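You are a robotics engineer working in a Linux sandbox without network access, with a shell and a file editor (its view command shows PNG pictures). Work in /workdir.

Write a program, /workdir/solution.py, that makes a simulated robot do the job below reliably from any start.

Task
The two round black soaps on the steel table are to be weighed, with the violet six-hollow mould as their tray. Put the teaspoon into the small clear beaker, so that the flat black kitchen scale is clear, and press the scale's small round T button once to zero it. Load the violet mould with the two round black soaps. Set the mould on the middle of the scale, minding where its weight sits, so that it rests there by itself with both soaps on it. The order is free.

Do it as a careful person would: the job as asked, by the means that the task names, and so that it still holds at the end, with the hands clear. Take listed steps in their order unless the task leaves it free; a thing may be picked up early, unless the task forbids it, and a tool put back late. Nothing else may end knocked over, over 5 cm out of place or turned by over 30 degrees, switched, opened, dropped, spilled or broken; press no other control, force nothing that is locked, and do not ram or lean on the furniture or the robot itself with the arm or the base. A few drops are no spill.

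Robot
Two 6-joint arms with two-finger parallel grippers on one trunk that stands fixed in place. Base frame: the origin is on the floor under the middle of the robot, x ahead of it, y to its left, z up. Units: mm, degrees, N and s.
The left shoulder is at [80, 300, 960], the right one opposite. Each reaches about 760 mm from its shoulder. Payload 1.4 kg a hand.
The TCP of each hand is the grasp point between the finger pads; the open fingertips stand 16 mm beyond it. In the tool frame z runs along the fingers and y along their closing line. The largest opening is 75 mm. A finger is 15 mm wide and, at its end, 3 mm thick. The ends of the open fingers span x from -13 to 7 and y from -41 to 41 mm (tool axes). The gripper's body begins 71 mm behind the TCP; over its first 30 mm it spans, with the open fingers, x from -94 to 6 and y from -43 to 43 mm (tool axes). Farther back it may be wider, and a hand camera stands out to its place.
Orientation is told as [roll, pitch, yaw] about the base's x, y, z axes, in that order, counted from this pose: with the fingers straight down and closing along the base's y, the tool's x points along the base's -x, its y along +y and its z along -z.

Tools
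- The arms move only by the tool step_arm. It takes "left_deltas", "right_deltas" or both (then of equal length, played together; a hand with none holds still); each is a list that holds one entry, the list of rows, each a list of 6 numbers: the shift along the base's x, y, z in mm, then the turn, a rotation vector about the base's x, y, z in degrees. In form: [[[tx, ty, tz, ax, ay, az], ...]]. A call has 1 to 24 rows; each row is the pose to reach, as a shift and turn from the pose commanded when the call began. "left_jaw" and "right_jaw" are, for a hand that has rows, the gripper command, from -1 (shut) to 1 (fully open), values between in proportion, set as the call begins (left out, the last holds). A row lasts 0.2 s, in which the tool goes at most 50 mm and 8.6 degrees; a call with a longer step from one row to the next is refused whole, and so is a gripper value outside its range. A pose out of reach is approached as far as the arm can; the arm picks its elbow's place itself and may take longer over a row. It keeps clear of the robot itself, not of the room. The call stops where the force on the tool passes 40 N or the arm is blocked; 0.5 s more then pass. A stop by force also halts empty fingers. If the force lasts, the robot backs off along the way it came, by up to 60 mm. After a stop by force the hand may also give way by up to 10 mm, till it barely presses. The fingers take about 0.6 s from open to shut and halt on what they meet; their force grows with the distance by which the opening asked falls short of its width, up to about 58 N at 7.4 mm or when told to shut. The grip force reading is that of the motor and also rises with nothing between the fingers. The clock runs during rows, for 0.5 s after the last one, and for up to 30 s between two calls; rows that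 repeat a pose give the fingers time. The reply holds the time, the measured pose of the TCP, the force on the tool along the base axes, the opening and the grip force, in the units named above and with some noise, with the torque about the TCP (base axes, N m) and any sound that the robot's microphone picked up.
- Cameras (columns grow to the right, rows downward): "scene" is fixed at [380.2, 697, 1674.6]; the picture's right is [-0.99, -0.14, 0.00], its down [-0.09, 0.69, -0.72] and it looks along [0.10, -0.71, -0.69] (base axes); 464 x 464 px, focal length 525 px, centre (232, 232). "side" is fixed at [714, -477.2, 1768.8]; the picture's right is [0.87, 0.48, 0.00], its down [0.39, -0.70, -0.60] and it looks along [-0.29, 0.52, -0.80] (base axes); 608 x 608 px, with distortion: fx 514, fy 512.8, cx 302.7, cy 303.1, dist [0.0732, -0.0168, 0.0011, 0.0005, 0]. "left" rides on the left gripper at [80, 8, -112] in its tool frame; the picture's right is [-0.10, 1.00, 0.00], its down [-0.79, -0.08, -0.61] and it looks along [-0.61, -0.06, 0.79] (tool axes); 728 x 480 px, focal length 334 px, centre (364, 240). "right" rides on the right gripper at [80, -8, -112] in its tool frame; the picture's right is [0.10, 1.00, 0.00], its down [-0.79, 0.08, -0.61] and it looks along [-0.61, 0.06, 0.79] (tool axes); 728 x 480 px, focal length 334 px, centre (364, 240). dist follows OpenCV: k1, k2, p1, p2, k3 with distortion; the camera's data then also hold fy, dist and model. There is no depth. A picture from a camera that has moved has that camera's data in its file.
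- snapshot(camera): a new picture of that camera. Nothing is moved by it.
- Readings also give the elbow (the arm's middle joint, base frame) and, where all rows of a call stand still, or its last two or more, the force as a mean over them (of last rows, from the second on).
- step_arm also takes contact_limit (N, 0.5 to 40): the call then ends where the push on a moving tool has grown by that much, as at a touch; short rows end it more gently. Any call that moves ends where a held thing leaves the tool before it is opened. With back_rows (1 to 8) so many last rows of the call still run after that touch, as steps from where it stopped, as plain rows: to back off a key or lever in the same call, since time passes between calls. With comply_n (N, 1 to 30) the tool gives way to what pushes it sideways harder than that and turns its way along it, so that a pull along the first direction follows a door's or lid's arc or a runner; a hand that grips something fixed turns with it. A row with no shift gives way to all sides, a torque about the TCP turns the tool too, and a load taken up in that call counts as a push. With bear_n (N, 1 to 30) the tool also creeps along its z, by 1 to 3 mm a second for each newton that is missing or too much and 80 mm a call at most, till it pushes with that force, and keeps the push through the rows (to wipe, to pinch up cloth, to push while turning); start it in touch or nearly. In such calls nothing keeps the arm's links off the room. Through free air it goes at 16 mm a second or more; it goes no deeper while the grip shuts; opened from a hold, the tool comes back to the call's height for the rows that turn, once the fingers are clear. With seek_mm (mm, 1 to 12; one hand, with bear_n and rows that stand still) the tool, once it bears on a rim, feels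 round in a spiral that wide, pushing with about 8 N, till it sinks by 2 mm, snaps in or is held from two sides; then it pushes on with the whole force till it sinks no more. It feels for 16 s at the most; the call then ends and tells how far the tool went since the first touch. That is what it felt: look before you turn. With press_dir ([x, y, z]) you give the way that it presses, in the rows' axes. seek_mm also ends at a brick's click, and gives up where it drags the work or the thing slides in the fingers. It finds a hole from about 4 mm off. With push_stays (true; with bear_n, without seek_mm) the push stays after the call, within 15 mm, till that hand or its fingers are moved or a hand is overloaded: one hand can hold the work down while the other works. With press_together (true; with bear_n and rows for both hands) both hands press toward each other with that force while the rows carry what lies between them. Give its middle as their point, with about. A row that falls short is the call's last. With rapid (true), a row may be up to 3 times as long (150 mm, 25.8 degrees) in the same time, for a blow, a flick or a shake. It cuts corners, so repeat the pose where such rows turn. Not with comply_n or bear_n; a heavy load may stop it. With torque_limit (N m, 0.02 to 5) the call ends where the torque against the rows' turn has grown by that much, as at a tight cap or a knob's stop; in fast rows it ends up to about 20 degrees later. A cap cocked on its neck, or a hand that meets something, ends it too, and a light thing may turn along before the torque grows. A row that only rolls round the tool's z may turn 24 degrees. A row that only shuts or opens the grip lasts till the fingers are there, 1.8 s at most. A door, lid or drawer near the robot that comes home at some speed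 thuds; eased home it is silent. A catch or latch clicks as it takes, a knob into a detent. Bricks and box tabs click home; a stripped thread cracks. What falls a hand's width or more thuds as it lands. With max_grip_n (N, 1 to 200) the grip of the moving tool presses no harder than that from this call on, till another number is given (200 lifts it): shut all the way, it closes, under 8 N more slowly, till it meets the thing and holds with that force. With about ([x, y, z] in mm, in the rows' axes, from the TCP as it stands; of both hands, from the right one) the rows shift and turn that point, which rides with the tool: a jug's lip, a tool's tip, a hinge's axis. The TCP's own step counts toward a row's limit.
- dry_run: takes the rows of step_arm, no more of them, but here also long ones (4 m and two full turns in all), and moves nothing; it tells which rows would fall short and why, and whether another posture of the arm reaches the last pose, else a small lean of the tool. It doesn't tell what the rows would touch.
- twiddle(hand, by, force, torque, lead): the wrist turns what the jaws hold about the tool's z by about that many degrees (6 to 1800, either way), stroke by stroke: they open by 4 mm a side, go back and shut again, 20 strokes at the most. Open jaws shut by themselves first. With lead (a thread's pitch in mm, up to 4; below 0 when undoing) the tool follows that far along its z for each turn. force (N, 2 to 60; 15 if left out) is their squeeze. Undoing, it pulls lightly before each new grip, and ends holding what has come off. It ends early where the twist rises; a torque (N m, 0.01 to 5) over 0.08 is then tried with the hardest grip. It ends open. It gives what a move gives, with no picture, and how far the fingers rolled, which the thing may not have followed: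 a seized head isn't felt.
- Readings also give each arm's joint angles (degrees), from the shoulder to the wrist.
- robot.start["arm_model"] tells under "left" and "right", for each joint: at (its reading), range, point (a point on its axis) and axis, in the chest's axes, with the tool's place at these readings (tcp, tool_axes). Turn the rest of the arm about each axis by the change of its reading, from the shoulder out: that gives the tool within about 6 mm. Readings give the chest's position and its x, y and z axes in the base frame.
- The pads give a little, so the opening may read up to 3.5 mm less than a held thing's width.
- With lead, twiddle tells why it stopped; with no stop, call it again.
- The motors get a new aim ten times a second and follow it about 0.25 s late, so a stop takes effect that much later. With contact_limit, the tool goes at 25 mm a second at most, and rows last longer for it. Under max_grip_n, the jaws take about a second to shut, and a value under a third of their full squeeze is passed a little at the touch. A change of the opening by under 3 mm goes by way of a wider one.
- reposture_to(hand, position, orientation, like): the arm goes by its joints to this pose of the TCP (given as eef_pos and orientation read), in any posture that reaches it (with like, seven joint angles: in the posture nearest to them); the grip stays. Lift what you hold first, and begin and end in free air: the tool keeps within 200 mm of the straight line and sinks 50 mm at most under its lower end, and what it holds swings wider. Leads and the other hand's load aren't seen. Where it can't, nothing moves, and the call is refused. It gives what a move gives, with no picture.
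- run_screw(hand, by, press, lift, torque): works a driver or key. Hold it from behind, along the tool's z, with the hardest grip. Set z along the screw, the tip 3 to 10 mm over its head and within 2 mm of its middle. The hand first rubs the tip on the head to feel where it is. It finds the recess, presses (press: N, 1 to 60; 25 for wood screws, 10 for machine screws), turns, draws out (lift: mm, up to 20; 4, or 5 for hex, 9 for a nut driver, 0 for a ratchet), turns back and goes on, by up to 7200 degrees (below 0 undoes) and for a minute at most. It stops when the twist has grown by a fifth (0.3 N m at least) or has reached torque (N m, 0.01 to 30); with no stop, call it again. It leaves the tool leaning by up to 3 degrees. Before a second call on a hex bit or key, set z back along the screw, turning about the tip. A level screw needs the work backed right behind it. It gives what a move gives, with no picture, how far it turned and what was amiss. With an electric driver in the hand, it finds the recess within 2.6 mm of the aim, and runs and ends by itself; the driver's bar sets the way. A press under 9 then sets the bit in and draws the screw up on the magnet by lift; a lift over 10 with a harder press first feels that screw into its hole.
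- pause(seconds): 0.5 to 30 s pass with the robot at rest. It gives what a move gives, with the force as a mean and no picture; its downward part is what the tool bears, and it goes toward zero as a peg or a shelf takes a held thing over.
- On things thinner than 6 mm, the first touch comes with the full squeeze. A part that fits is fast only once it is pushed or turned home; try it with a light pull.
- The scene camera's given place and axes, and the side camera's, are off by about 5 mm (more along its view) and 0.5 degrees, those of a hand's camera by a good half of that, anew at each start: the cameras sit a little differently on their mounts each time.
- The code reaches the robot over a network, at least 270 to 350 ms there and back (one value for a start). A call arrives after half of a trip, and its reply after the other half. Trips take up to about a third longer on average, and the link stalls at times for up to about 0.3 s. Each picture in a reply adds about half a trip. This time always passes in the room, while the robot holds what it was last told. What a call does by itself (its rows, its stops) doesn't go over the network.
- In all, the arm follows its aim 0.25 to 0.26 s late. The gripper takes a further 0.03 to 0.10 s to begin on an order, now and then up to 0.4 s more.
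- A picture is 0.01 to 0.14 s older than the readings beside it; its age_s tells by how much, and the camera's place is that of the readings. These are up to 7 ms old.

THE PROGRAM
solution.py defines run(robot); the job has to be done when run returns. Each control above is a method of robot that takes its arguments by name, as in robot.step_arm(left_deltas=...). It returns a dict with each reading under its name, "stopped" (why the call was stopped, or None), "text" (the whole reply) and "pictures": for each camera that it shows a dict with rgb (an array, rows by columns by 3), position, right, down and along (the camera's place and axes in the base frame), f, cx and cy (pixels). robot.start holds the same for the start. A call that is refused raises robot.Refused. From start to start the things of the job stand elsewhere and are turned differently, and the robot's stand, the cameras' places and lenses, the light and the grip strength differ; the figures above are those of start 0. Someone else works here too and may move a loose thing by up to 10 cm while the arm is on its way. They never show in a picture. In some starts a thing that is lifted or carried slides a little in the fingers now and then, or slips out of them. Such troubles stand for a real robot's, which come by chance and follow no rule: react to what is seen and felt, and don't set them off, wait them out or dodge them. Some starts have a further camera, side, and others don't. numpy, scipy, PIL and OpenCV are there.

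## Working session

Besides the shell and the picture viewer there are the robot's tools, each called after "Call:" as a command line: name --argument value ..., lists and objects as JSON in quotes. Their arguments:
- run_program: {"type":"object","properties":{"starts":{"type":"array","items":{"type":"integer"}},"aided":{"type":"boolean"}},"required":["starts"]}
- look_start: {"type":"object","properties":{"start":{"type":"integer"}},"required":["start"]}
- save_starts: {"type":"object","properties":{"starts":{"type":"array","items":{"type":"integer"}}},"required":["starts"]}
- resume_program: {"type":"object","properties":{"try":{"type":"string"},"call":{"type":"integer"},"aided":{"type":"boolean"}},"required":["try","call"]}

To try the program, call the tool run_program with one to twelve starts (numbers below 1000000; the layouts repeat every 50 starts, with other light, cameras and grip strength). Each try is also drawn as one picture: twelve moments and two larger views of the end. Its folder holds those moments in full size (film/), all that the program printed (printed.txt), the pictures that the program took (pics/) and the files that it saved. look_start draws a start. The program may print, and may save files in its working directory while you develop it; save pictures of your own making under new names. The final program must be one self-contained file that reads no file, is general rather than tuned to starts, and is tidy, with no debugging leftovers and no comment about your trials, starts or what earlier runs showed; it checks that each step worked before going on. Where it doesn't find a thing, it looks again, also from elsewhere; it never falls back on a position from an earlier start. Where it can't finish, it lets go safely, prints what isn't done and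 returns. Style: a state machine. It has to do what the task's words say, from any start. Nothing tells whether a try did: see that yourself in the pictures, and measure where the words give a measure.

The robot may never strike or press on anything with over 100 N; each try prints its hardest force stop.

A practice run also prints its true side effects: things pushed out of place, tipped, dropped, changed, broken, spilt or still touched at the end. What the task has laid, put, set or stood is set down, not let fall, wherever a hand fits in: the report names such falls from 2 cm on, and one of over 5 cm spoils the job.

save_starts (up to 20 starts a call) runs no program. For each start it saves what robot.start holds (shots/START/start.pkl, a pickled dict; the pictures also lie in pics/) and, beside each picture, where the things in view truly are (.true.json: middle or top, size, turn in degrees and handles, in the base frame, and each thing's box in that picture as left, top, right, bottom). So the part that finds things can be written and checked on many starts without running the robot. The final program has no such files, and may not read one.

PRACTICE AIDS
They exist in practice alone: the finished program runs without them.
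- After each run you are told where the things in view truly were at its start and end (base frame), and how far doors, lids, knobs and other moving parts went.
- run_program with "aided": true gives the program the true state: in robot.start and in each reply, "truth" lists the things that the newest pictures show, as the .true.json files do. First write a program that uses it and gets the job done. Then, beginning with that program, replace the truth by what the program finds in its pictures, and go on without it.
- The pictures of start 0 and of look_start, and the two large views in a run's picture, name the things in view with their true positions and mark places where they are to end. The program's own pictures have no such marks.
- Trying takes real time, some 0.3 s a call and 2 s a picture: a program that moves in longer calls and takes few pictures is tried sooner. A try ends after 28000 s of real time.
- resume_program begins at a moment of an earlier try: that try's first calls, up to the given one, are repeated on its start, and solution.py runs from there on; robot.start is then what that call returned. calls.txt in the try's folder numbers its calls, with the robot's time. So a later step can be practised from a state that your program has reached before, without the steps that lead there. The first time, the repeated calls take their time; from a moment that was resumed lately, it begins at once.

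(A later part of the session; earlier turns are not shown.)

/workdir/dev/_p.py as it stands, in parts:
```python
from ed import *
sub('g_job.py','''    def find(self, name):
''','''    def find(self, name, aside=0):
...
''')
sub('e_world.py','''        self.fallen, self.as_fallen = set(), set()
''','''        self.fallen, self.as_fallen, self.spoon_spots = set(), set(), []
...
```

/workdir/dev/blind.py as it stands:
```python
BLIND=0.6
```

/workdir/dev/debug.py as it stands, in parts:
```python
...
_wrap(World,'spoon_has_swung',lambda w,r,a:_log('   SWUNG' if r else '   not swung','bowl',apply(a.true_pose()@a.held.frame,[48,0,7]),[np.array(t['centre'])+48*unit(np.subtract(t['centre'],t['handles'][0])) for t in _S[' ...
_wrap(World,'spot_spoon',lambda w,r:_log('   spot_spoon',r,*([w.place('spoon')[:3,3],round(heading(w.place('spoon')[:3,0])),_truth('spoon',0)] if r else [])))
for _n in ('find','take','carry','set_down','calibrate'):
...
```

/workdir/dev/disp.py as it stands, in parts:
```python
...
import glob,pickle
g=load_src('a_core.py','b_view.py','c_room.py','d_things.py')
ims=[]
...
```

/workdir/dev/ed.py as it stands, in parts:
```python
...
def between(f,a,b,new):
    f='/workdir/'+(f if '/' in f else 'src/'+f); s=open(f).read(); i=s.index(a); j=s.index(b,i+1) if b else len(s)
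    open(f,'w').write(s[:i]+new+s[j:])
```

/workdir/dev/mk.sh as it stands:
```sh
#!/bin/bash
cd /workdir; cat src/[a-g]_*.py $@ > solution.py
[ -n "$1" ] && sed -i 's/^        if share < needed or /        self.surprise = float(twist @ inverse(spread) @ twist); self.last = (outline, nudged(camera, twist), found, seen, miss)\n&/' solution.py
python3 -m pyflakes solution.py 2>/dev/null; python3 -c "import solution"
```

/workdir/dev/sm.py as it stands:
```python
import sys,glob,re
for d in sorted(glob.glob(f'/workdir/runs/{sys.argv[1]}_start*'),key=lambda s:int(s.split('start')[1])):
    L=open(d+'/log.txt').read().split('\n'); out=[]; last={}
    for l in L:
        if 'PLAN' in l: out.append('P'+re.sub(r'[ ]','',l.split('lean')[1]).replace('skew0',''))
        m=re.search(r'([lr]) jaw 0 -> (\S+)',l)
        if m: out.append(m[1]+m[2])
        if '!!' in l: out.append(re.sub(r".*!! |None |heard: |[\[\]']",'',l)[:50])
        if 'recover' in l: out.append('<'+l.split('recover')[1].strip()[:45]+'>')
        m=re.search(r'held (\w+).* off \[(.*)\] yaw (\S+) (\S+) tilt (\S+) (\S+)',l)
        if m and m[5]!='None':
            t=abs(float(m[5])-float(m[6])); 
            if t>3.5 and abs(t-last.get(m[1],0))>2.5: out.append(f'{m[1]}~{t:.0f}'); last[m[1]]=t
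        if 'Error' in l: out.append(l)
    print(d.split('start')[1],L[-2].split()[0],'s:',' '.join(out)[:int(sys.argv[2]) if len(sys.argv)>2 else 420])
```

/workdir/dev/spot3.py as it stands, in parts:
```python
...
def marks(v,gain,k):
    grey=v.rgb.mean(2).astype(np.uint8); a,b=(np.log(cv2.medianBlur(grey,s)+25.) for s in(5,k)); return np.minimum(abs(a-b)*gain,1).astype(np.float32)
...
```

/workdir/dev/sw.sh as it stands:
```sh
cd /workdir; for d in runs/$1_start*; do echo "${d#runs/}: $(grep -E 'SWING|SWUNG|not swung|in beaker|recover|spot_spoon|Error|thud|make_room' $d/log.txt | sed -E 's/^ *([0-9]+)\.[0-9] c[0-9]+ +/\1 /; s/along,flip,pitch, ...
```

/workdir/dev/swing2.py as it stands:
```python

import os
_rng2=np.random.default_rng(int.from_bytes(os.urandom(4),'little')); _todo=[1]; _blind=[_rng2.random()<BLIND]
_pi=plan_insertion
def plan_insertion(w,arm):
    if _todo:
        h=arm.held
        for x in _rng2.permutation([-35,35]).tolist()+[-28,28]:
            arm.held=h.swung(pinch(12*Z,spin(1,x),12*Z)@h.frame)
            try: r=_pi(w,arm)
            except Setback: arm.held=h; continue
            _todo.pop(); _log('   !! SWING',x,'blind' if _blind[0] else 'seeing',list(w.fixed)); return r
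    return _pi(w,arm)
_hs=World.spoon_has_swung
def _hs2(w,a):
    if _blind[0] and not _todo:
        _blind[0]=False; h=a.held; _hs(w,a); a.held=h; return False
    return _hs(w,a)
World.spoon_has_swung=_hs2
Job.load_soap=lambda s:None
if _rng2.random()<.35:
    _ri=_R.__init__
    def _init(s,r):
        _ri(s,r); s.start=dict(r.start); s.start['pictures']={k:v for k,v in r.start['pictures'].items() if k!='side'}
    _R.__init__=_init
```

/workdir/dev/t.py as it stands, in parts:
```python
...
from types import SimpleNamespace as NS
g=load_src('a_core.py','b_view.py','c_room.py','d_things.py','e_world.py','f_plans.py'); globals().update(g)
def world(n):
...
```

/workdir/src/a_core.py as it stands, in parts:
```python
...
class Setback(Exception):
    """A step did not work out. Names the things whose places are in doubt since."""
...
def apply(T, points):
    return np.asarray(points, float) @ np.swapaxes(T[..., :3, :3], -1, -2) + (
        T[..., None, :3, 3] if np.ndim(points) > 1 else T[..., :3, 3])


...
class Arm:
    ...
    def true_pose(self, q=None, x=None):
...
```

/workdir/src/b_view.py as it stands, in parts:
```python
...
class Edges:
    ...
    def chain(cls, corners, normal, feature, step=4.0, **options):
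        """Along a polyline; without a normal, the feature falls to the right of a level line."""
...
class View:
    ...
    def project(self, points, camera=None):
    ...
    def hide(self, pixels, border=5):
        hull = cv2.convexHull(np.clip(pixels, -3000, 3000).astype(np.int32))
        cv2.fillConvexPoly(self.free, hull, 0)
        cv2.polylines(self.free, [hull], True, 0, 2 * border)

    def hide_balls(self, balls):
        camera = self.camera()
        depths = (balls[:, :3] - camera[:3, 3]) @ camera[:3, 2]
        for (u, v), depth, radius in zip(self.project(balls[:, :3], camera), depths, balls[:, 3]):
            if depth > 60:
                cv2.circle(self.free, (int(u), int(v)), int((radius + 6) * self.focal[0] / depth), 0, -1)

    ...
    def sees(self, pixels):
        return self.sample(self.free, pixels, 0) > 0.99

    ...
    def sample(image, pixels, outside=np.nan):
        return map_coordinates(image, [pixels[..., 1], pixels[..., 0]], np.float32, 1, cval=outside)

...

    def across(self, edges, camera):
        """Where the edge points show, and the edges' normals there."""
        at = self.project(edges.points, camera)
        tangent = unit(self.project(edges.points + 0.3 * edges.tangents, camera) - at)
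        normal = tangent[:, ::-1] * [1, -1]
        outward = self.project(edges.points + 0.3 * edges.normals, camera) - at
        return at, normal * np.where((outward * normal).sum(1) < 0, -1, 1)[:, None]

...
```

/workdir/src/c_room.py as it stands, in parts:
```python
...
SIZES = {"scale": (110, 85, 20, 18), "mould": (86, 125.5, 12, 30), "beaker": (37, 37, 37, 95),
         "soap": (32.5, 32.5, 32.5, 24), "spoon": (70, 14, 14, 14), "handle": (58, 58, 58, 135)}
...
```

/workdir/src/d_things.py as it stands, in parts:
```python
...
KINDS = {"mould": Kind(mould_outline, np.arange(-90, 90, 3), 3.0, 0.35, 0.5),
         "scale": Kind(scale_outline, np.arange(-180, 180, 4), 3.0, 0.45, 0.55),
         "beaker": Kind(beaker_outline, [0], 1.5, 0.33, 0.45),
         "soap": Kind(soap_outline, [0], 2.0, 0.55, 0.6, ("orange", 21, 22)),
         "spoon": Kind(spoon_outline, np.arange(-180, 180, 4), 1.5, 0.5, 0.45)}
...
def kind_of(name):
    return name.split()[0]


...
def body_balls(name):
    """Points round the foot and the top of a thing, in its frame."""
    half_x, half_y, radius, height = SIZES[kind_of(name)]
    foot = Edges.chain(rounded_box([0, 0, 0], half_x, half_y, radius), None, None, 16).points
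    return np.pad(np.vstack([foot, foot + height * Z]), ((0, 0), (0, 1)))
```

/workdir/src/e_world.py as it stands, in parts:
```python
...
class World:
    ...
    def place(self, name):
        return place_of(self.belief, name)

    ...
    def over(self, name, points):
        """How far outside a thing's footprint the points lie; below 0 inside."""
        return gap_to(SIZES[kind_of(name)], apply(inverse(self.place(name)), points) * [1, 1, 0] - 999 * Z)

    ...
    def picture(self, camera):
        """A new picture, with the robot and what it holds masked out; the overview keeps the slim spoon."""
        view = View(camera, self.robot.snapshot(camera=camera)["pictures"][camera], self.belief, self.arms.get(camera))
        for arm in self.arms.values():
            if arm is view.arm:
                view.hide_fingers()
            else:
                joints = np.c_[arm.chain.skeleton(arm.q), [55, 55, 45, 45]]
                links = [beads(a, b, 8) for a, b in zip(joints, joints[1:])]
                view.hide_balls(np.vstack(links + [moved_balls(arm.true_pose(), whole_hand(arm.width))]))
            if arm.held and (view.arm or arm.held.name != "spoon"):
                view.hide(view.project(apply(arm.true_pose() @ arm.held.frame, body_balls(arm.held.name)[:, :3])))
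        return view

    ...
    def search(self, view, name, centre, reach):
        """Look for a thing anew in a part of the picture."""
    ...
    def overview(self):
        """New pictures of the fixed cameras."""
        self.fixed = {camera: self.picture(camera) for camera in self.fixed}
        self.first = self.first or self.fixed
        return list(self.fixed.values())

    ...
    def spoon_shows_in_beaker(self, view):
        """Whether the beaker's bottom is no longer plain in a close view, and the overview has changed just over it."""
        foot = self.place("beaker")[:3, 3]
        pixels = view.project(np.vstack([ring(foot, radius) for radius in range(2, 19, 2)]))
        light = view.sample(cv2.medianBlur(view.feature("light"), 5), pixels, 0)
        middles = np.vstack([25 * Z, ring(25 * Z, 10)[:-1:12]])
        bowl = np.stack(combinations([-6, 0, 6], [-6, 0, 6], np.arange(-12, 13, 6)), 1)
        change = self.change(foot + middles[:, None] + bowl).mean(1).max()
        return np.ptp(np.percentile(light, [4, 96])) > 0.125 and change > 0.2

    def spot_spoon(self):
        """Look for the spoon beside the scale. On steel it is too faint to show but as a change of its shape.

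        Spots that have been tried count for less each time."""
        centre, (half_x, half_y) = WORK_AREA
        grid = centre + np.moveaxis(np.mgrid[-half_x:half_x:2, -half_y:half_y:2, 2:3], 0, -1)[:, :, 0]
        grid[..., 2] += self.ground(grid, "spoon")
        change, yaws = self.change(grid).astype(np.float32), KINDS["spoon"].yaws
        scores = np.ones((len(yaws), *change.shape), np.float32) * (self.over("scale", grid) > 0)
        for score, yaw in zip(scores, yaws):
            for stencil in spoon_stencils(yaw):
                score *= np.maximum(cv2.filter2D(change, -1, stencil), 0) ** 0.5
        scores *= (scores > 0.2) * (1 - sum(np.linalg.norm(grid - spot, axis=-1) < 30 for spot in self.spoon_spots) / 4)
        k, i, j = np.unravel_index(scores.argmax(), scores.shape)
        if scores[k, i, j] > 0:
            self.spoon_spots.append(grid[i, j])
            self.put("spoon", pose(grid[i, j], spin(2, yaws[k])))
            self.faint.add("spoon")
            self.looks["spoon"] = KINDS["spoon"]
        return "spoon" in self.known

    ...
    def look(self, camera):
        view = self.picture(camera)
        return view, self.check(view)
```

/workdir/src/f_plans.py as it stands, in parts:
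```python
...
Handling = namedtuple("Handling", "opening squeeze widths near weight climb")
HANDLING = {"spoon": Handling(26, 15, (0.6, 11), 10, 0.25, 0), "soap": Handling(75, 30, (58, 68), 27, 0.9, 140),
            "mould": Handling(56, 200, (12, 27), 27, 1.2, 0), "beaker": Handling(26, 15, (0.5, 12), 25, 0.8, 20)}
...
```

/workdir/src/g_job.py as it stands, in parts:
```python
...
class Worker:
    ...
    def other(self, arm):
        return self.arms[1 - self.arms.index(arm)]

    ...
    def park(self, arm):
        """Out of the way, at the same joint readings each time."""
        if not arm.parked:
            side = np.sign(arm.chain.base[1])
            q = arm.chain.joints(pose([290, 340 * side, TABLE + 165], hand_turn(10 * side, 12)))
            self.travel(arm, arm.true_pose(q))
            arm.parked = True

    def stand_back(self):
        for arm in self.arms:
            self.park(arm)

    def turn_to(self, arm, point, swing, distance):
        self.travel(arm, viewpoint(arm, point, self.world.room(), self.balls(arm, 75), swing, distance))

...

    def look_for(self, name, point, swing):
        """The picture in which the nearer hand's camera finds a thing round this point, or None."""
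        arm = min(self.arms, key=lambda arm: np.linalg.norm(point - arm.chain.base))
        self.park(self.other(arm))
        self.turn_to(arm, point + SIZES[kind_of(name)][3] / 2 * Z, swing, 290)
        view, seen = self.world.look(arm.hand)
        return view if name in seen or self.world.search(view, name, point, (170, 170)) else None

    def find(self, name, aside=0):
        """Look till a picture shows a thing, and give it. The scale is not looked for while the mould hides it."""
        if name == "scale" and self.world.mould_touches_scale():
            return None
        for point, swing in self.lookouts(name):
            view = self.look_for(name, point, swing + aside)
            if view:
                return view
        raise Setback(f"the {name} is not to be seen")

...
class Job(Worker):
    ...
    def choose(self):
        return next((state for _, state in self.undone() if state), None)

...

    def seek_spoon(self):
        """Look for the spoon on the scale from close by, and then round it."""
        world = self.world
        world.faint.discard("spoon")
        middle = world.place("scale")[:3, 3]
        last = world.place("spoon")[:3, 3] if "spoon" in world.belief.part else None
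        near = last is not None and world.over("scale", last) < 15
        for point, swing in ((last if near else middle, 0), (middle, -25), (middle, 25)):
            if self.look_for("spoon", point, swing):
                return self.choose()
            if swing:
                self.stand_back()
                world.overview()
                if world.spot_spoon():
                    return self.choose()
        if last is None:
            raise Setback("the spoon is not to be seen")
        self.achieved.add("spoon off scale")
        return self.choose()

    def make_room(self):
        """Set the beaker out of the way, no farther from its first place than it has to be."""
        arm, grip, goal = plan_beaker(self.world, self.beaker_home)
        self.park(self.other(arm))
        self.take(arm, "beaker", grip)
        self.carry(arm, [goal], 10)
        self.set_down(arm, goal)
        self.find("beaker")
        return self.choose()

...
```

```bash
cd /workdir/dev; ./p <<'E'
sub('f_plans.py','(0.6, 11)','(1.0, 11)')
sub('e_world.py','> 0.125 and','> 0.115 and',
'''                view.hide(view.project(apply(arm.true_pose() @ arm.held.frame, body_balls(arm.held.name)[:, :3])))
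''','''                view.hide_thing(arm.held.name, arm.true_pose() @ arm.held.frame)
''',
'''    def spot_spoon(self):
        """Look for the spoon beside the scale. On steel it is too faint to show but as a change of its shape.

        Spots that have been tried count for less each time."""
''','''    def spot_spoon(self, close):
        """Look for the spoon beside the scale, where the steel table leaves it no clear edges.

        Its shape shows as a change in the overview and as a mark in a close view. Tried spots count for less."""
''',
'''        change, yaws = self.change(grid).astype(np.float32), KINDS["spoon"].yaws
''','''        for name in ("scale", "mould"):
            close.hide_thing(name, self.place(name), 10)
        change, pixels, yaws = self.change(grid).astype(np.float32), close.project(grid), KINDS["spoon"].yaws
        change += 0.6 * close.sees(pixels) * (close.sample(close.marks(), pixels, 0) - change)
''')
sub('b_view.py','''    def hide_balls(self, balls):
''','''    def hide_thing(self, name, frame, border=5):
        self.hide(self.project(apply(frame, body_balls(name)[:, :3])), border)

    def hide_balls(self, balls):
''','''    def across(self, edges, camera):
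''','''    def marks(self):
        """How much each pixel stands out from what is round it, from 0 to 1."""
        spot, around = (np.log(cv2.medianBlur(self.rgb.mean(2).astype(np.uint8), size) + 25.0) for size in (5, 41))
        return np.minimum(np.abs(spot - around) * 6, 1)

    def across(self, edges, camera):
''')
between('g_job.py','    def look_for','    def find','''    def look_at(self, point, swing=0):
        """A picture of this point from the nearer hand's camera, and the things that it shows in their places."""
        arm = min(self.arms, key=lambda arm: np.linalg.norm(point - arm.chain.base))
        self.park(self.other(arm))
        self.turn_to(arm, point, swing, 290)
        return self.world.look(arm.hand)

    def look_for(self, name, point, swing):
        """The picture in which a thing is found round this point, or None."""
        view, seen = self.look_at(point + SIZES[kind_of(name)][3] / 2 * Z, swing)
        return view if name in seen or self.world.search(view, name, point, (170, 170)) else None

''')
between('g_job.py','    def seek_spoon','    def make_room','''    def seek_spoon(self):
        """Look for the spoon on the scale from three sides, and then on the table."""
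        world = self.world
        world.faint.discard("spoon")
        middle, was_seen = world.place("scale")[:3, 3], "spoon" in world.belief.part
        last = world.place("spoon")[:3, 3] if was_seen else middle
        for point, swing in ((last if world.over("scale", last) < 15 else middle, 0), (middle, -25), (middle, 25)):
            if self.look_for("spoon", point, swing):
                return self.choose()
        close, _ = self.look_at(last)
        self.stand_back()
        world.overview()
        if not world.spot_spoon(close):
            if not was_seen:
                raise Setback("the spoon is not to be seen")
            self.achieved.add("spoon off scale")
        return self.choose()

''')
sub('dev/debug.py',"'spot_spoon',lambda w,r:","'spot_spoon',lambda w,r,v:")
E
cd /workdir; dev/mk.sh dev/debug.py dev/blind.py dev/swing2.py; awk 'length>120' src/*.py; cat dev/inject.py | head -60; grep -n "belief.part" src/*.py
```

```text
built

import os
_rng=np.random.default_rng(int.from_bytes(os.urandom(4),'little')); _left=dict(DROPS); _step=Arm.step
def _drop(s,rows,**k):
    kind=s.held and kind_of(s.held.name)
    if kind and _left.get(kind,0)>0 and len(rows)>=9 and np.linalg.norm(rows[-1][:2])>(50 if kind!='mould' else 110) and 'jaw' not in k:
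        _left[kind]-=1; n=max(int(len(rows)*_rng.uniform(*SPAN[kind])),1)
        r=_step(s,rows[:n],**k)
        if r: return r
        _step(s,[rows[n-1]*0]*3,jaw=min(s.width+30,75)); _step(s,[np.zeros(6)]*3,jaw=min(s.width,75)); _log('   !! DROP',kind,n,len(rows))
        if kind=='mould' and _rng.random()<FAKE: s.clicks+=1; _log('   !! FAKECLICK')
        s.reply=dict(s.reply,stopped='the held thing left the tool'); return s.reply['stopped']
    return _step(s,rows,**k)
Arm.step=_drop
src/b_view.py:67:            if name not in belief.part:
src/g_job.py:58:        if name in world.belief.part:
src/g_job.py:219:        lost_at_beaker = "spoon" in world.belief.part and world.over("beaker", world.place("spoon")[:3, 3]) < 40
src/g_job.py:260:        middle, was_seen = world.place("scale")[:3, 3], "spoon" in world.belief.part
```

```bash
cd /workdir; echo "BLIND=0.9" > dev/blind.py; dev/mk.sh dev/debug.py dev/blind.py dev/swing2.py; ls runs | tail -40 | tr '\n' ' '
```

```text
040_start242 040_start243 040_start244 040_start245 040_start246 040_start247 040_start248 041_start238 042_start150 042_start151 042_start152 042_start153 042_start154 042_start155 042_start157 042_start158 042_start160 042_start238 043_start161 043_start162 043_start163 043_start164 043_start165 043_start167 043_start168 043_start169 043_start170 043_start171 043_start172 043_start238 044_start164 044_start173 044_start174 044_start175 044_start176 044_start177 044_start178 044_start179 044_start180 044_start181 
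```

Call:
run_program --starts '[1,5,8,13,19,22,27,31,35,38,42,47]' --aided true

```text
start 1: the program ran to its end; ended at 188 s after 92 calls; force stops 0; side effects: none; picture: runs/045_start1/film.png
truly, at the start (base frame, mm): teaspoon middle [622.0, 109.0, 925.0], turned -156.0 degrees; lab beaker middle [455.0, 442.0, 947.0], turned 13.0 degrees; kitchen scale tare button middle [484.0, 95.0, 919.0], slid to -0.0 (shut 0.0, open 2.0); round charcoal soap middle [480.0, -280.0, 912.0], turned -90.0 degrees; left violet soap mould middle [520.0, -80.0, 915.0], turned 0.0 degrees; round charcoal soap middle [600.0, -280.0, 912.0], turned -90.0 degrees; kitchen scale pan top [588.0, 150.0, 918.0], turned -90.0 degrees; kitchen scale middle [570.0, 150.0, 909.0], turned -90.0 degrees
truly, at the end (base frame, mm): teaspoon middle [446.0, 426.0, 966.0], turned -113.0 degrees; lab beaker middle [470.0, 466.0, 947.0], turned 16.0 degrees; kitchen scale tare button middle [484.0, 95.0, 919.0], slid to -0.0 (shut 0.0, open 2.0); round charcoal soap middle [480.0, -280.0, 912.0], turned -90.0 degrees; left violet soap mould middle [520.0, -80.0, 915.0], turned 0.0 degrees; round charcoal soap middle [600.0, -280.0, 912.0], turned -90.0 degrees; kitchen scale pan top [588.0, 150.0, 918.0], turned -90.0 degrees; kitchen scale middle [570.0, 150.0, 909.0], turned -90.0 degrees
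truly, parts that move: kitchen scale tare button slides from 0 (shut) to 2 (open) mm: -0 at the start, -0 to -0 on the way, -0 at the end; blender's run key slides from 0 (shut) to 2 (open) mm: -0 at the start, -0 to -0 on the way, -0 at the end
Not done: putting the spoon into the beaker: it does not show there
Not done: loading the mould with both soaps
Not done: zeroing the scale
Not done: setting the mould on the middle of the scale
Not done: the last check

start 5: the program ran to its end; ended at 128 s after 65 calls; force stops 0; side effects: teaspoon on the floor; picture: runs/045_start5/film.png
truly, at the start (base frame, mm): teaspoon middle [553.0, 180.0, 925.0], turned -28.0 degrees; lab beaker middle [473.0, 423.0, 947.0], turned -124.0 degrees; kitchen scale tare button middle [484.0, 95.0, 919.0], slid to -0.0 (shut 0.0, open 2.0); round charcoal soap middle [480.0, -280.0, 912.0], turned -90.0 degrees; left violet soap mould middle [520.0, -80.0, 915.0], turned 0.0 degrees; round charcoal soap middle [600.0, -280.0, 912.0], turned -90.0 degrees; kitchen scale pan top [588.0, 150.0, 918.0], turned -90.0 degrees; kitchen scale middle [570.0, 150.0, 909.0], turned -90.0 degrees
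truly, at the end (base frame, mm): lab beaker middle [478.0, 439.0, 947.0], turned -129.0 degrees; kitchen scale tare button middle [484.0, 95.0, 919.0], slid to -0.0 (shut 0.0, open 2.0); round charcoal soap middle [480.0, -280.0, 912.0], turned -90.0 degrees; left violet soap mould middle [520.0, -80.0, 915.0], turned 0.0 degrees; round charcoal soap middle [600.0, -280.0, 912.0], turned -90.0 degrees; kitchen scale pan top [588.0, 150.0, 918.0], turned -90.0 degrees; kitchen scale middle [570.0, 150.0, 909.0], turned -90.0 degrees
truly, parts that move: kitchen scale tare button slides from 0 (shut) to 2 (open) mm: -0 at the start, -0 to -0 on the way, -0 at the end
Not done: putting the spoon into the beaker: it does not show there
Not done: loading the mould with both soaps
Not done: zeroing the scale
Not done: setting the mould on the middle of the scale
Not done: the last check

start 8: the program ran to its end; ended at 222 s after 115 calls; force stops 0; side effects: none; picture: runs/045_start8/film.png
truly, at the start (base frame, mm): teaspoon middle [598.0, 2.0, 925.0], turned -9.0 degrees; lab beaker middle [575.0, 334.0, 947.0], turned -14.0 degrees; kitchen scale tare button middle [484.0, -5.0, 919.0], slid to -0.0 (shut 0.0, open 2.0); round charcoal soap middle [480.0, -380.0, 912.0], turned -90.0 degrees; left violet soap mould middle [520.0, -180.0, 915.0], turned 0.0 degrees; round charcoal soap middle [600.0, -380.0, 912.0], turned -90.0 degrees; kitchen scale pan top [588.0, 50.0, 918.0], turned -90.0 degrees; kitchen scale middle [570.0, 50.0, 909.0], turned -90.0 degrees
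truly, at the end (base frame, mm): teaspoon middle [630.0, 358.0, 971.0], turned -126.0 degrees; lab beaker middle [611.0, 342.0, 947.0], turned -10.0 degrees; kitchen scale tare button middle [484.0, -5.0, 919.0], slid to -0.0 (shut 0.0, open 2.0); round charcoal soap middle [480.0, -380.0, 912.0], turned -90.0 degrees; left violet soap mould middle [520.0, -180.0, 915.0], turned 0.0 degrees; round charcoal soap middle [600.0, -380.0, 912.0], turned -90.0 degrees; kitchen scale pan top [588.0, 50.0, 918.0], turned -90.0 degrees; splash goggles middle [766.0, 441.0, 919.0], turned -87.0 degrees; kitchen scale middle [570.0, 50.0, 909.0], turned -90.0 degrees; jug of lye solution middle [840.0, 250.0, 972.0], turned 110.0 degrees; lid middle [880.0, 490.0, 1133.0], turned -70.0 degrees; bottle of olive oil middle [880.0, 490.0, 1019.0], turned -70.0 degrees
truly, parts that move: kitchen scale tare button slides from 0 (shut) to 2 (open) mm: -0 at the start, -0 to -0 on the way, -0 at the end; induction plate heat dial turns from 210 (shut) to 0 (open) degrees: 210 at the start, 210 to 210 on the way, 210 at the end
Not done: loading the mould with both soaps
Not done: zeroing the scale
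Not done: setting the mould on the middle of the scale
Not done: the last check

start 13: the program ran to its end; ended at 187 s after 92 calls; force stops 0; side effects: none; picture: runs/045_start13/film.png
truly, at the start (base frame, mm): teaspoon middle [531.0, 167.0, 925.0], turned -133.0 degrees; lab beaker middle [510.0, 389.0, 947.0], turned 78.0 degrees; kitchen scale tare button middle [484.0, 95.0, 919.0], slid to -0.0 (shut 0.0, open 2.0); round charcoal soap middle [480.0, -280.0, 912.0], turned -90.0 degrees; left violet soap mould middle [520.0, -80.0, 915.0], turned 0.0 degrees; round charcoal soap middle [600.0, -280.0, 912.0], turned -90.0 degrees; kitchen scale pan top [588.0, 150.0, 918.0], turned -90.0 degrees; kitchen scale middle [570.0, 150.0, 909.0], turned -90.0 degrees
truly, at the end (base frame, mm): teaspoon middle [549.0, 411.0, 964.0], turned 148.0 degrees; lab beaker middle [543.0, 415.0, 947.0], turned 82.0 degrees; kitchen scale tare button middle [484.0, 95.0, 919.0], slid to -0.0 (shut 0.0, open 2.0); round charcoal soap middle [480.0, -280.0, 912.0], turned -90.0 degrees; left violet soap mould middle [520.0, -80.0, 915.0], turned 0.0 degrees; round charcoal soap middle [600.0, -280.0, 912.0], turned -90.0 degrees; kitchen scale pan top [588.0, 150.0, 918.0], turned -90.0 degrees; kitchen scale middle [570.0, 150.0, 909.0], turned -90.0 degrees; splash goggles middle [766.0, 541.0, 919.0], turned -87.0 degrees; jug of lye solution middle [840.0, 350.0, 972.0], turned 110.0 degrees
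truly, parts that move: kitchen scale tare button slides from 0 (shut) to 2 (open) mm: -0 at the start, -0 to -0 on the way, -0 at the end
Not done: loading the mould with both soaps
Not done: zeroing the scale
Not done: setting the mould on the middle of the scale
Not done: the last check

start 19: the program ran to its end; ended at 500 s after 222 calls; force stops 0; side effects: teaspoon on the floor; picture: runs/045_start19/film.png
truly, at the start (base frame, mm): teaspoon middle [609.0, 124.0, 925.0], turned -158.0 degrees; lab beaker middle [497.0, 397.0, 947.0], turned -146.0 degrees; kitchen scale tare button middle [484.0, 45.0, 919.0], slid to -0.0 (shut 0.0, open 2.0); round charcoal soap middle [480.0, -330.0, 912.0], turned -90.0 degrees; left violet soap mould middle [520.0, -130.0, 915.0], turned 0.0 degrees; round charcoal soap middle [600.0, -330.0, 912.0], turned -90.0 degrees; kitchen scale pan top [588.0, 100.0, 918.0], turned -90.0 degrees; kitchen scale middle [570.0, 100.0, 909.0], turned -90.0 degrees
truly, at the end (base frame, mm): teaspoon middle [780.0, 290.0, 8.0], turned -148.0 degrees; lab beaker middle [493.0, 360.0, 947.0], turned -143.0 degrees; kitchen scale tare button middle [484.0, 45.0, 919.0], slid to -0.0 (shut 0.0, open 2.0); round charcoal soap middle [480.0, -330.0, 912.0], turned -90.0 degrees; left violet soap mould middle [520.0, -130.0, 915.0], turned 0.0 degrees; round charcoal soap middle [600.0, -330.0, 912.0], turned -90.0 degrees; kitchen scale pan top [588.0, 100.0, 918.0], turned -90.0 degrees; kitchen scale middle [570.0, 100.0, 909.0], turned -90.0 degrees
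truly, parts that move: kitchen scale tare button slides from 0 (shut) to 2 (open) mm: -0 at the start, -0 to -0 on the way, -0 at the end
clear_scale: the spoon is not held well (0.0 mm)
clear_scale: the spoon is not where it was
clear_scale: the spoon is not held well (0.3 mm)
clear_scale: the spoon is not where it was
clear_scale: the spoon is not held well (0.4 mm)
Not done: putting the spoon into the beaker: it does not show there
Not done: loading the mould with both soaps
Not done: zeroing the scale
Not done: setting the mould on the middle of the scale
Not done: the last check

start 22: the program ran to its end; ended at 280 s after 131 calls; force stops 0; side effects: none; picture: runs/045_start22/film.png
truly, at the start (base frame, mm): teaspoon middle [514.0, 190.0, 925.0], turned -22.0 degrees; lab beaker middle [536.0, 343.0, 947.0], turned 94.0 degrees; kitchen scale tare button middle [484.0, 95.0, 919.0], slid to -0.0 (shut 0.0, open 2.0); round charcoal soap middle [480.0, -280.0, 912.0], turned -90.0 degrees; left violet soap mould middle [520.0, -80.0, 915.0], turned 0.0 degrees; round charcoal soap middle [600.0, -280.0, 912.0], turned -90.0 degrees; kitchen scale pan top [588.0, 150.0, 918.0], turned -90.0 degrees; kitchen scale middle [570.0, 150.0, 909.0], turned -90.0 degrees
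truly, at the end (base frame, mm): teaspoon middle [572.0, 335.0, 964.0], turned -99.0 degrees; lab beaker middle [568.0, 326.0, 947.0], turned 95.0 degrees; kitchen scale tare button middle [484.0, 95.0, 919.0], slid to -0.0 (shut 0.0, open 2.0); round charcoal soap middle [480.0, -280.0, 912.0], turned -90.0 degrees; left violet soap mould middle [520.0, -80.0, 915.0], turned 0.0 degrees; round charcoal soap middle [600.0, -280.0, 912.0], turned -90.0 degrees; kitchen scale pan top [588.0, 150.0, 918.0], turned -90.0 degrees; kitchen scale middle [570.0, 150.0, 909.0], turned -90.0 degrees; jug of lye solution middle [840.0, 350.0, 972.0], turned 110.0 degrees; splash goggles middle [766.0, 541.0, 919.0], turned -87.0 degrees
truly, parts that move: kitchen scale tare button slides from 0 (shut) to 2 (open) mm: -0 at the start, -0 to -0 on the way, -0 at the end; blender's run key slides from 0 (shut) to 2 (open) mm: -0 at the start, -0 to -0 on the way, -0 at the end
Not done: loading the mould with both soaps
Not done: zeroing the scale
Not done: setting the mould on the middle of the scale
Not done: the last check

start 27: the program ran to its end; ended at 242 s after 115 calls; force stops 0; side effects: none; picture: runs/045_start27/film.png
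truly, at the start (base frame, mm): teaspoon middle [626.0, 117.0, 925.0], turned 119.0 degrees; lab beaker middle [510.0, 270.0, 947.0], turned 71.0 degrees; kitchen scale tare button middle [484.0, 45.0, 919.0], slid to -0.0 (shut 0.0, open 2.0); round charcoal soap middle [480.0, -330.0, 912.0], turned -90.0 degrees; left violet soap mould middle [520.0, -130.0, 915.0], turned 0.0 degrees; round charcoal soap middle [600.0, -330.0, 912.0], turned -90.0 degrees; kitchen scale pan top [588.0, 100.0, 918.0], turned -90.0 degrees; kitchen scale middle [570.0, 100.0, 909.0], turned -90.0 degrees
truly, at the end (base frame, mm): teaspoon middle [653.0, 122.0, 924.0], turned 142.0 degrees; lab beaker middle [510.0, 270.0, 947.0], turned 71.0 degrees; kitchen scale tare button middle [484.0, 45.0, 919.0], slid to -0.0 (shut 0.0, open 2.0); round charcoal soap middle [480.0, -330.0, 912.0], turned -90.0 degrees; left violet soap mould middle [520.0, -130.0, 915.0], turned 0.0 degrees; round charcoal soap middle [600.0, -330.0, 912.0], turned -90.0 degrees; kitchen scale pan top [588.0, 100.0, 918.0], turned -90.0 degrees; kitchen scale middle [570.0, 100.0, 909.0], turned -90.0 degrees
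truly, parts that move: kitchen scale tare button slides from 0 (shut) to 2 (open) mm: -0 at the start, -0 to -0 on the way, -0 at the end
clear_scale: the spoon is not held well (0.2 mm)
clear_scale: the left arm was stopped: stopped in row 4 (left hand): the held thing left the tool; the commanded pose is now the measured one
clear_scale: the spoon is not held well (0.4 mm)
Not done: putting the spoon into the beaker: it does not show there
Not done: loading the mould with both soaps
Not done: zeroing the scale
Not done: setting the mould on the middle of the scale
Not done: the last check

start 31: the program ran to its end; ended at 555 s after 251 calls; force stops 0; side effects: none; picture: runs/045_start31/film.png
truly, at the start (base frame, mm): teaspoon middle [589.0, 189.0, 925.0], turned -159.0 degrees; lab beaker middle [514.0, 419.0, 947.0], turned -70.0 degrees; kitchen scale tare button middle [484.0, 95.0, 919.0], slid to -0.0 (shut 0.0, open 2.0); round charcoal soap middle [480.0, -280.0, 912.0], turned -90.0 degrees; left violet soap mould middle [520.0, -80.0, 915.0], turned 0.0 degrees; round charcoal soap middle [600.0, -280.0, 912.0], turned -90.0 degrees; kitchen scale pan top [588.0, 150.0, 918.0], turned -90.0 degrees; kitchen scale middle [570.0, 150.0, 909.0], turned -90.0 degrees
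truly, at the end (base frame, mm): teaspoon middle [559.0, 255.0, 918.0], turned -101.0 degrees; lab beaker middle [514.0, 419.0, 947.0], turned -70.0 degrees; kitchen scale tare button middle [484.0, 95.0, 919.0], slid to -0.0 (shut 0.0, open 2.0); round charcoal soap middle [480.0, -280.0, 912.0], turned -90.0 degrees; left violet soap mould middle [520.0, -80.0, 915.0], turned 0.0 degrees; round charcoal soap middle [600.0, -280.0, 912.0], turned -90.0 degrees; kitchen scale pan top [588.0, 150.0, 918.0], turned -90.0 degrees; kitchen scale middle [570.0, 150.0, 909.0], turned -90.0 degrees
truly, parts that move: kitchen scale tare button slides from 0 (shut) to 2 (open) mm: -0 at the start, -0 to -0 on the way, -0 at the end; blender's run key slides from 0 (shut) to 2 (open) mm: -0 at the start, -0 to -0 on the way, -0 at the end
clear_scale: the spoon is not held well (0.6 mm)
recover: the left arm was stopped: stopped in row 1 (left hand): the held thing left the tool; the commanded pose is now the measured one
insert_spoon: the left arm was stopped: stopped in row 12 (left hand): the held thing left the tool; the commanded pose is now the measured one
clear_scale: the spoon is not held well (0.1 mm)
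clear_scale: the spoon is not held well (0.0 mm)
clear_scale: the spoon is not held well (0.2 mm)
clear_scale: the spoon is not held well (0.0 mm)
Not done: putting the spoon into the beaker: it does not show there
Not done: loading the mould with both soaps
Not done: zeroing the scale
Not done: setting the mould on the middle of the scale
Not done: the last check

start 35: the program ran to its end; ended at 123 s after 58 calls; force stops 0; side effects: teaspoon on the floor; picture: runs/045_start35/film.png
truly, at the start (base frame, mm): teaspoon middle [528.0, 124.0, 925.0], turned 0.0 degrees; lab beaker middle [428.0, 364.0, 947.0], turned 16.0 degrees; kitchen scale tare button middle [434.0, 95.0, 919.0], slid to -0.0 (shut 0.0, open 2.0); round charcoal soap middle [430.0, -280.0, 912.0], turned -90.0 degrees; left violet soap mould middle [470.0, -80.0, 915.0], turned 0.0 degrees; round charcoal soap middle [550.0, -280.0, 912.0], turned -90.0 degrees; kitchen scale pan top [538.0, 150.0, 918.0], turned -90.0 degrees; kitchen scale middle [520.0, 150.0, 909.0], turned -90.0 degrees
truly, at the end (base frame, mm): teaspoon middle [550.0, 589.0, 7.0], turned -175.0 degrees; lab beaker middle [435.0, 377.0, 947.0], turned 12.0 degrees; kitchen scale tare button middle [434.0, 95.0, 919.0], slid to -0.0 (shut 0.0, open 2.0); round charcoal soap middle [430.0, -280.0, 912.0], turned -90.0 degrees; left violet soap mould middle [470.0, -80.0, 915.0], turned 0.0 degrees; round charcoal soap middle [550.0, -280.0, 912.0], turned -90.0 degrees; kitchen scale pan top [538.0, 150.0, 918.0], turned -90.0 degrees; kitchen scale middle [520.0, 150.0, 909.0], turned -90.0 degrees
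truly, parts that move: kitchen scale tare button slides from 0 (shut) to 2 (open) mm: -0 at the start, -0 to -0 on the way, -0 at the end
Not done: putting the spoon into the beaker: it does not show there
Not done: loading the mould with both soaps
Not done: zeroing the scale
Not done: setting the mould on the middle of the scale
Not done: the last check

start 38: the program ran to its end; ended at 239 s after 115 calls; force stops 0; side effects: none; picture: runs/045_start38/film.png
truly, at the start (base frame, mm): teaspoon middle [552.0, 87.0, 925.0], turned -113.0 degrees; lab beaker middle [491.0, 286.0, 947.0], turned 164.0 degrees; kitchen scale tare button middle [484.0, 45.0, 919.0], slid to -0.0 (shut 0.0, open 2.0); round charcoal soap middle [480.0, -330.0, 912.0], turned -90.0 degrees; left violet soap mould middle [520.0, -130.0, 915.0], turned 0.0 degrees; round charcoal soap middle [600.0, -330.0, 912.0], turned -90.0 degrees; kitchen scale pan top [588.0, 100.0, 918.0], turned -90.0 degrees; kitchen scale middle [570.0, 100.0, 909.0], turned -90.0 degrees
truly, at the end (base frame, mm): teaspoon middle [523.0, 290.0, 971.0], turned -112.0 degrees; lab beaker middle [515.0, 270.0, 947.0], turned 169.0 degrees; kitchen scale tare button middle [484.0, 45.0, 919.0], slid to -0.0 (shut 0.0, open 2.0); round charcoal soap middle [480.0, -330.0, 912.0], turned -90.0 degrees; left violet soap mould middle [520.0, -130.0, 915.0], turned 0.0 degrees; round charcoal soap middle [600.0, -330.0, 912.0], turned -90.0 degrees; kitchen scale pan top [588.0, 100.0, 918.0], turned -90.0 degrees; kitchen scale middle [570.0, 100.0, 909.0], turned -90.0 degrees; splash goggles middle [766.0, 491.0, 919.0], turned -87.0 degrees; jug of lye solution middle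 [840.0, 300.0, 972.0], turned 110.0 degrees
truly, parts that move: kitchen scale tare button slides from 0 (shut) to 2 (open) mm: -0 at the start, -0 to -0 on the way, -0 at the end
clear_scale: the spoon is not where it was
Not done: loading the mould with both soaps
Not done: zeroing the scale
Not done: setting the mould on the middle of the scale
Not done: the last check

start 42: the program ran to its end; ended at 226 s after 113 calls; force stops 0; side effects: none; picture: runs/045_start42/film.png
truly, at the start (base frame, mm): teaspoon middle [584.0, 87.0, 925.0], turned -84.0 degrees; lab beaker middle [646.0, 261.0, 947.0], turned 151.0 degrees; kitchen scale tare button middle [484.0, 45.0, 919.0], slid to -0.0 (shut 0.0, open 2.0); round charcoal soap middle [480.0, -330.0, 912.0], turned -90.0 degrees; left violet soap mould middle [520.0, -130.0, 915.0], turned 0.0 degrees; round charcoal soap middle [600.0, -330.0, 912.0], turned -90.0 degrees; kitchen scale pan top [588.0, 100.0, 918.0], turned -90.0 degrees; kitchen scale middle [570.0, 100.0, 909.0], turned -90.0 degrees
truly, at the end (base frame, mm): teaspoon middle [662.0, 203.0, 907.0], turned 137.0 degrees; lab beaker middle [638.0, 297.0, 947.0], turned 154.0 degrees; kitchen scale tare button middle [484.0, 45.0, 919.0], slid to -0.0 (shut 0.0, open 2.0); round charcoal soap middle [480.0, -330.0, 912.0], turned -90.0 degrees; left violet soap mould middle [520.0, -130.0, 915.0], turned 0.0 degrees; round charcoal soap middle [600.0, -330.0, 912.0], turned -90.0 degrees; kitchen scale pan top [588.0, 100.0, 918.0], turned -90.0 degrees; kitchen scale middle [570.0, 100.0, 909.0], turned -90.0 degrees
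truly, parts that move: kitchen scale tare button slides from 0 (shut) to 2 (open) mm: -0 at the start, -0 to -0 on the way, -0 at the end; blender's run key slides from 0 (shut) to 2 (open) mm: -0 at the start, -0 to -0 on the way, -0 at the end; induction plate heat dial turns from 210 (shut) to 0 (open) degrees: 210 at the start, 210 to 210 on the way, 210 at the end
clear_scale: no hand can get the spoon into the beaker from where it lies
clear_scale: no hand can get the spoon into the beaker from where it lies
clear_scale: no hand can get the spoon into the beaker from where it lies
clear_scale: no hand can get the spoon into the beaker from where it lies
clear_scale: no hand can get the spoon into the beaker from where it lies
clear_scale: no hand can get the spoon into the beaker from where it lies
clear_scale: no hand can get the spoon into the beaker from where it lies
clear_scale: no hand can get the spoon into the beaker from where it lies
clear_scale: no hand can get the spoon into the beaker from where it lies
clear_scale: no hand can get the spoon into the beaker from where it lies
clear_scale: no hand can get the spoon into the beaker from where it lies
clear_scale: no hand can get the spoon into the beaker from where it lies
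Not done: putting the spoon into the beaker: it does not show there
Not done: loading the mould with both soaps
Not done: zeroing the scale
Not done: setting the mould on the middle of the scale
Not done: the last check

start 47: the program ran to its end; ended at 223 s after 113 calls; force stops 0; side effects: none; picture: runs/045_start47/film.png
truly, at the start (base frame, mm): teaspoon middle [577.0, 144.0, 925.0], turned -10.0 degrees; lab beaker middle [609.0, 299.0, 947.0], turned 87.0 degrees; kitchen scale tare button middle [484.0, 45.0, 919.0], slid to -0.0 (shut 0.0, open 2.0); round charcoal soap middle [480.0, -330.0, 912.0], turned -90.0 degrees; left violet soap mould middle [520.0, -130.0, 915.0], turned 0.0 degrees; round charcoal soap middle [600.0, -330.0, 912.0], turned -90.0 degrees; kitchen scale pan top [588.0, 100.0, 918.0], turned -90.0 degrees; kitchen scale middle [570.0, 100.0, 909.0], turned -90.0 degrees
truly, at the end (base frame, mm): teaspoon middle [663.0, 302.0, 971.0], turned -165.0 degrees; lab beaker middle [646.0, 289.0, 947.0], turned 82.0 degrees; kitchen scale tare button middle [484.0, 45.0, 919.0], slid to -0.0 (shut 0.0, open 2.0); round charcoal soap middle [480.0, -330.0, 912.0], turned -90.0 degrees; left violet soap mould middle [520.0, -130.0, 915.0], turned 0.0 degrees; round charcoal soap middle [600.0, -330.0, 912.0], turned -90.0 degrees; kitchen scale pan top [588.0, 100.0, 918.0], turned -90.0 degrees; kitchen scale middle [570.0, 100.0, 909.0], turned -90.0 degrees; jug of lye solution middle [840.0, 300.0, 972.0], turned 110.0 degrees; splash goggles middle [766.0, 491.0, 919.0], turned -87.0 degrees; lid middle [880.0, 540.0, 1133.0], turned -70.0 degrees; bottle of olive oil middle [880.0, 540.0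, 1019.0], turned -70.0 degrees
truly, parts that move: kitchen scale tare button slides from 0 (shut) to 2 (open) mm: -0 at the start, -0 to -0 on the way, -0 at the end; induction plate heat dial turns from 210 (shut) to 0 (open) degrees: 210 at the start, 210 to 210 on the way, 210 at the end
Not done: loading the mould with both soaps
Not done: zeroing the scale
Not done: setting the mould on the middle of the scale
Not done: the last check
```

```bash
cd /workdir; bash dev/sw.sh 045; python3 dev/sm.py 045 900 | grep -E '^(27|31) '; cat dev/lg.sh
```

```text
045_start1: 105 !! SWING -35 blind ['scene']|110 SWUNG bowl [ 444 396 1058] [([ 440, 400, 1057])]|150 in beaker False 0.041|153 in beaker False 0.030|187 spot_spoon False|
045_start13: 69 !! SWING -35 blind ['scene', 'side']|75 SWUNG bowl [ 484 368 1051] [([ 483, 362, 1049])]|94 in beaker False 0.056|97 in beaker False 0.036|127 spot_spoon True [466 452 899] -76 { [466, 452, 907], 'size': [140, 29, 1|165 not swung bowl [ 544 421 1040] [([ 543, 415, 1039])]|185 in beaker True 0.417|
045_start19: 102 !! SWING -35 blind ['scene']|109 not swung bowl [ 494 397 1039] [([ 490, 357, 1045])]|124 !! None ['heard: thud, thud']|127 in beaker False 0.053|130 in beaker False 0.038|163 spot_spoon True [410 280 900] 92 { [780, 290, 8], 'size': [140, 29, 14],|182 ===== recover the spoon is not held well (0 mm)|228 ===== recover the spoon is not where it was|268 spot_spoon True [446 418 900] -52 { [780, 290, 8], 'size': [140, 29, 14]|268 ===== make_room |322 ===== recover the spoon is not held well (0 mm)|355 ===== recover the spoon is not where it was|395 spot_spoon True [530 452 899] -64 { [780, 290, 8], 'size': [140, 29, 14]|395 ===== make_room |450 ===== recover the spoon is not held well (0 mm)|499 spot_spoon False|
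045_start22: 61 !! SWING 35 blind ['scene']|69 SWUNG bowl [ 511 304 1044] [([ 515, 304, 1047])]|106 in beaker False 0.047|109 in beaker False 0.061|143 spot_spoon True [488 380 900] -80 { [489, 380, 907], 'size': [140, 29, 1|143 ===== make_room |207 not swung bowl [ 564 328 1049] [([ 568, 324, 1047])]|232 not swung bowl [ 569 332 1041] [([ 575, 330, 1044])]|278 in beaker True 0.237|
045_start27: 66 ===== recover the spoon is not held well (0 mm)|133 ===== recover the left arm was stopped: stopped in row 4 (left hand): th|195 ===== recover the spoon is not held well (0 mm)|240 spot_spoon False|
045_start31: 105 ===== recover the spoon is not held well (0 mm)|106 ===== recover the left arm was stopped: stopped in row 1 (left hand): th|167 !! SWING -35 blind ['scene']|170 ===== recover the left arm was stopped: stopped in row 12 (left hand): t|227 spot_spoon True [534 288 899] 44 { [542, 275, 917], 'size': [140, 29, 14|248 ===== recover the spoon is not held well (0 mm)|306 spot_spoon True [536 288 899] 48 { [545, 274, 918], 'size': [140, 29, 14|327 ===== recover the spoon is not held well (0 mm)|387 spot_spoon True [570 308 899] -84 { [550, 271, 918], 'size': [140, 29, 1|408 ===== recover the spoon is not held well (0 mm)|469 spot_spoon True [566 286 908] -104 { [570, 267, 918], 'size': [140, 29, |492 ===== recover the spoon is not held well (0 mm)|554 spot_spoon False|
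045_start35: 59 !! SWING 35 blind ['scene']|69 SWUNG bowl [ 405 329 1044] [([ 407, 329, 1045])]|79 !! None ['heard: thud']|86 in beaker False 0.070|90 in beaker False 0.063|122 spot_spoon False|
045_start38: 52 ===== recover the spoon is not where it was|90 !! SWING 35 blind ['scene', 'side']|96 SWUNG bowl [ 462 245 1037] [([ 463, 250, 1032])]|116 in beaker False 0.038|119 in beaker False 0.087|153 spot_spoon True [450 324 899] -84 { [449, 330, 907], 'size': [140, 29, 1|153 ===== make_room |218 not swung bowl [ 515 268 1042] [([ 517, 272, 1044])]|238 in beaker True 0.345|
045_start42: 68 !! SWING -35 blind ['scene', 'side']|76 SWUNG bowl [ 601 263 1043] [([ 605, 262, 1041])]|94 in beaker False 0.031|97 in beaker False 0.020|131 spot_spoon True [656 200 910] 144 { [662, 203, 907], 'size': [140, 29, 1|131 ===== make_room |166 ===== recover no hand can get the spoon into the beaker from where it li|173 ===== recover no hand can get the spoon into the beaker from where it li|173 ===== recover no hand can get the spoon into the beaker from where it li|173 ===== recover no hand can get the spoon into the beaker from where it li|173 ===== recover no hand can get the spoon into the beaker from where it li|173 ===== recover no hand can get the spoon into the beaker from where it li|173 ===== recover no hand can get the spoon into the beaker from where it li|173 ===== recover no hand can get the spoon into the beaker from where it li|173 ===== recover no hand can get the spoon 
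045_start47: 63 !! SWING 35 blind ['scene', 'side']|71 SWUNG bowl [ 572 268 1045] [([ 580, 265, 1050])]|95 in beaker False 0.061|98 in beaker False 0.045|128 spot_spoon True [576 330 899] -88 { [580, 331, 907], 'size': [140, 29, 1|128 ===== make_room |202 not swung bowl [ 645 293 1039] [([ 654, 292, 1041])]|222 in beaker True 0.455|
045_start5: 62 !! SWING 35 blind ['scene', 'side']|70 SWUNG bowl [ 465 381 1039] [([ 458, 381, 1042])]|81 !! None ['heard: thud, thud']|89 in beaker False 0.051|92 in beaker False 0.030|126 spot_spoon False|
045_start8: 66 !! SWING 28 blind ['scene', 'side']|75 SWUNG bowl [ 551 367 1039] [([ 555, 371, 1042])]|94 in beaker False 0.034|97 in beaker False 0.061|129 spot_spoon True [538 310 899] 76 { [540, 307, 907], 'size': [140, 29, 14|129 ===== make_room |203 not swung bowl [ 611 340 1039] [([ 618, 340, 1044])]|221 in beaker True 0.369|
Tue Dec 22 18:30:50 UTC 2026
27 240.6 s: P[-30,180,40,-20]relay l0.2 <the spoon is not held well (0.2 mm)> P[-20,180,47,0]relay l6.6 stopped in row 4 (left hand): the held thing left  <the left arm was stopped: stopped in row 4 (l> P[-20,180,40,-20]skew-15relay l0.4 <the spoon is not held well (0.4 mm)>
31 554.0 s: P[-20,180,40,0]relay l6.5 P[-30,180,10,10] l6.9 <the spoon is not held well (0.6 mm)> stopped in row 1 (left hand): the held thing left  <the left arm was stopped: stopped in row 1 (l> P[-20,180,-5,20] l6.2 SWING -35 blind scene stopped in row 12 (left hand): the held thing left <the left arm was stopped: stopped in row 12 (> P[-30,0,32,0] l0.1 <the spoon is not held well (0.1 mm)> P[-30,0,40,-10] l0.0 <the spoon is not held well (0.0 mm)> P[-20,0,2,10]relay l0.2 <the spoon is not held well (0.2 mm)> P[-20,0,2,10]skew15relay l0.0 <the spoon is not held well (0.0 mm)>
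#!/bin/bash
# lg.sh run [from-pattern] [lines]: compact log
f=$(ls -d /workdir/runs/$1*/ | head -1)log.txt
awk -v p="${2:-.}" '$0~p{f=1} f' $f | sed -E 's/^ *([0-9]+)\.[0-9] c[0-9]+ +/\1 /; s/\. +/ /g; s/\[ +/[/g; s/ +/ /g' | awk '/ (ok|NO) /{ $1=""; printf " |%s",$0; next} {printf "\n%s",$0}' | sed -E 's/ [0-9]+\/([0-9]+)=0?/ n\1 /g; s/ err//g' | head -${3:-80} | cut -c1-260
```

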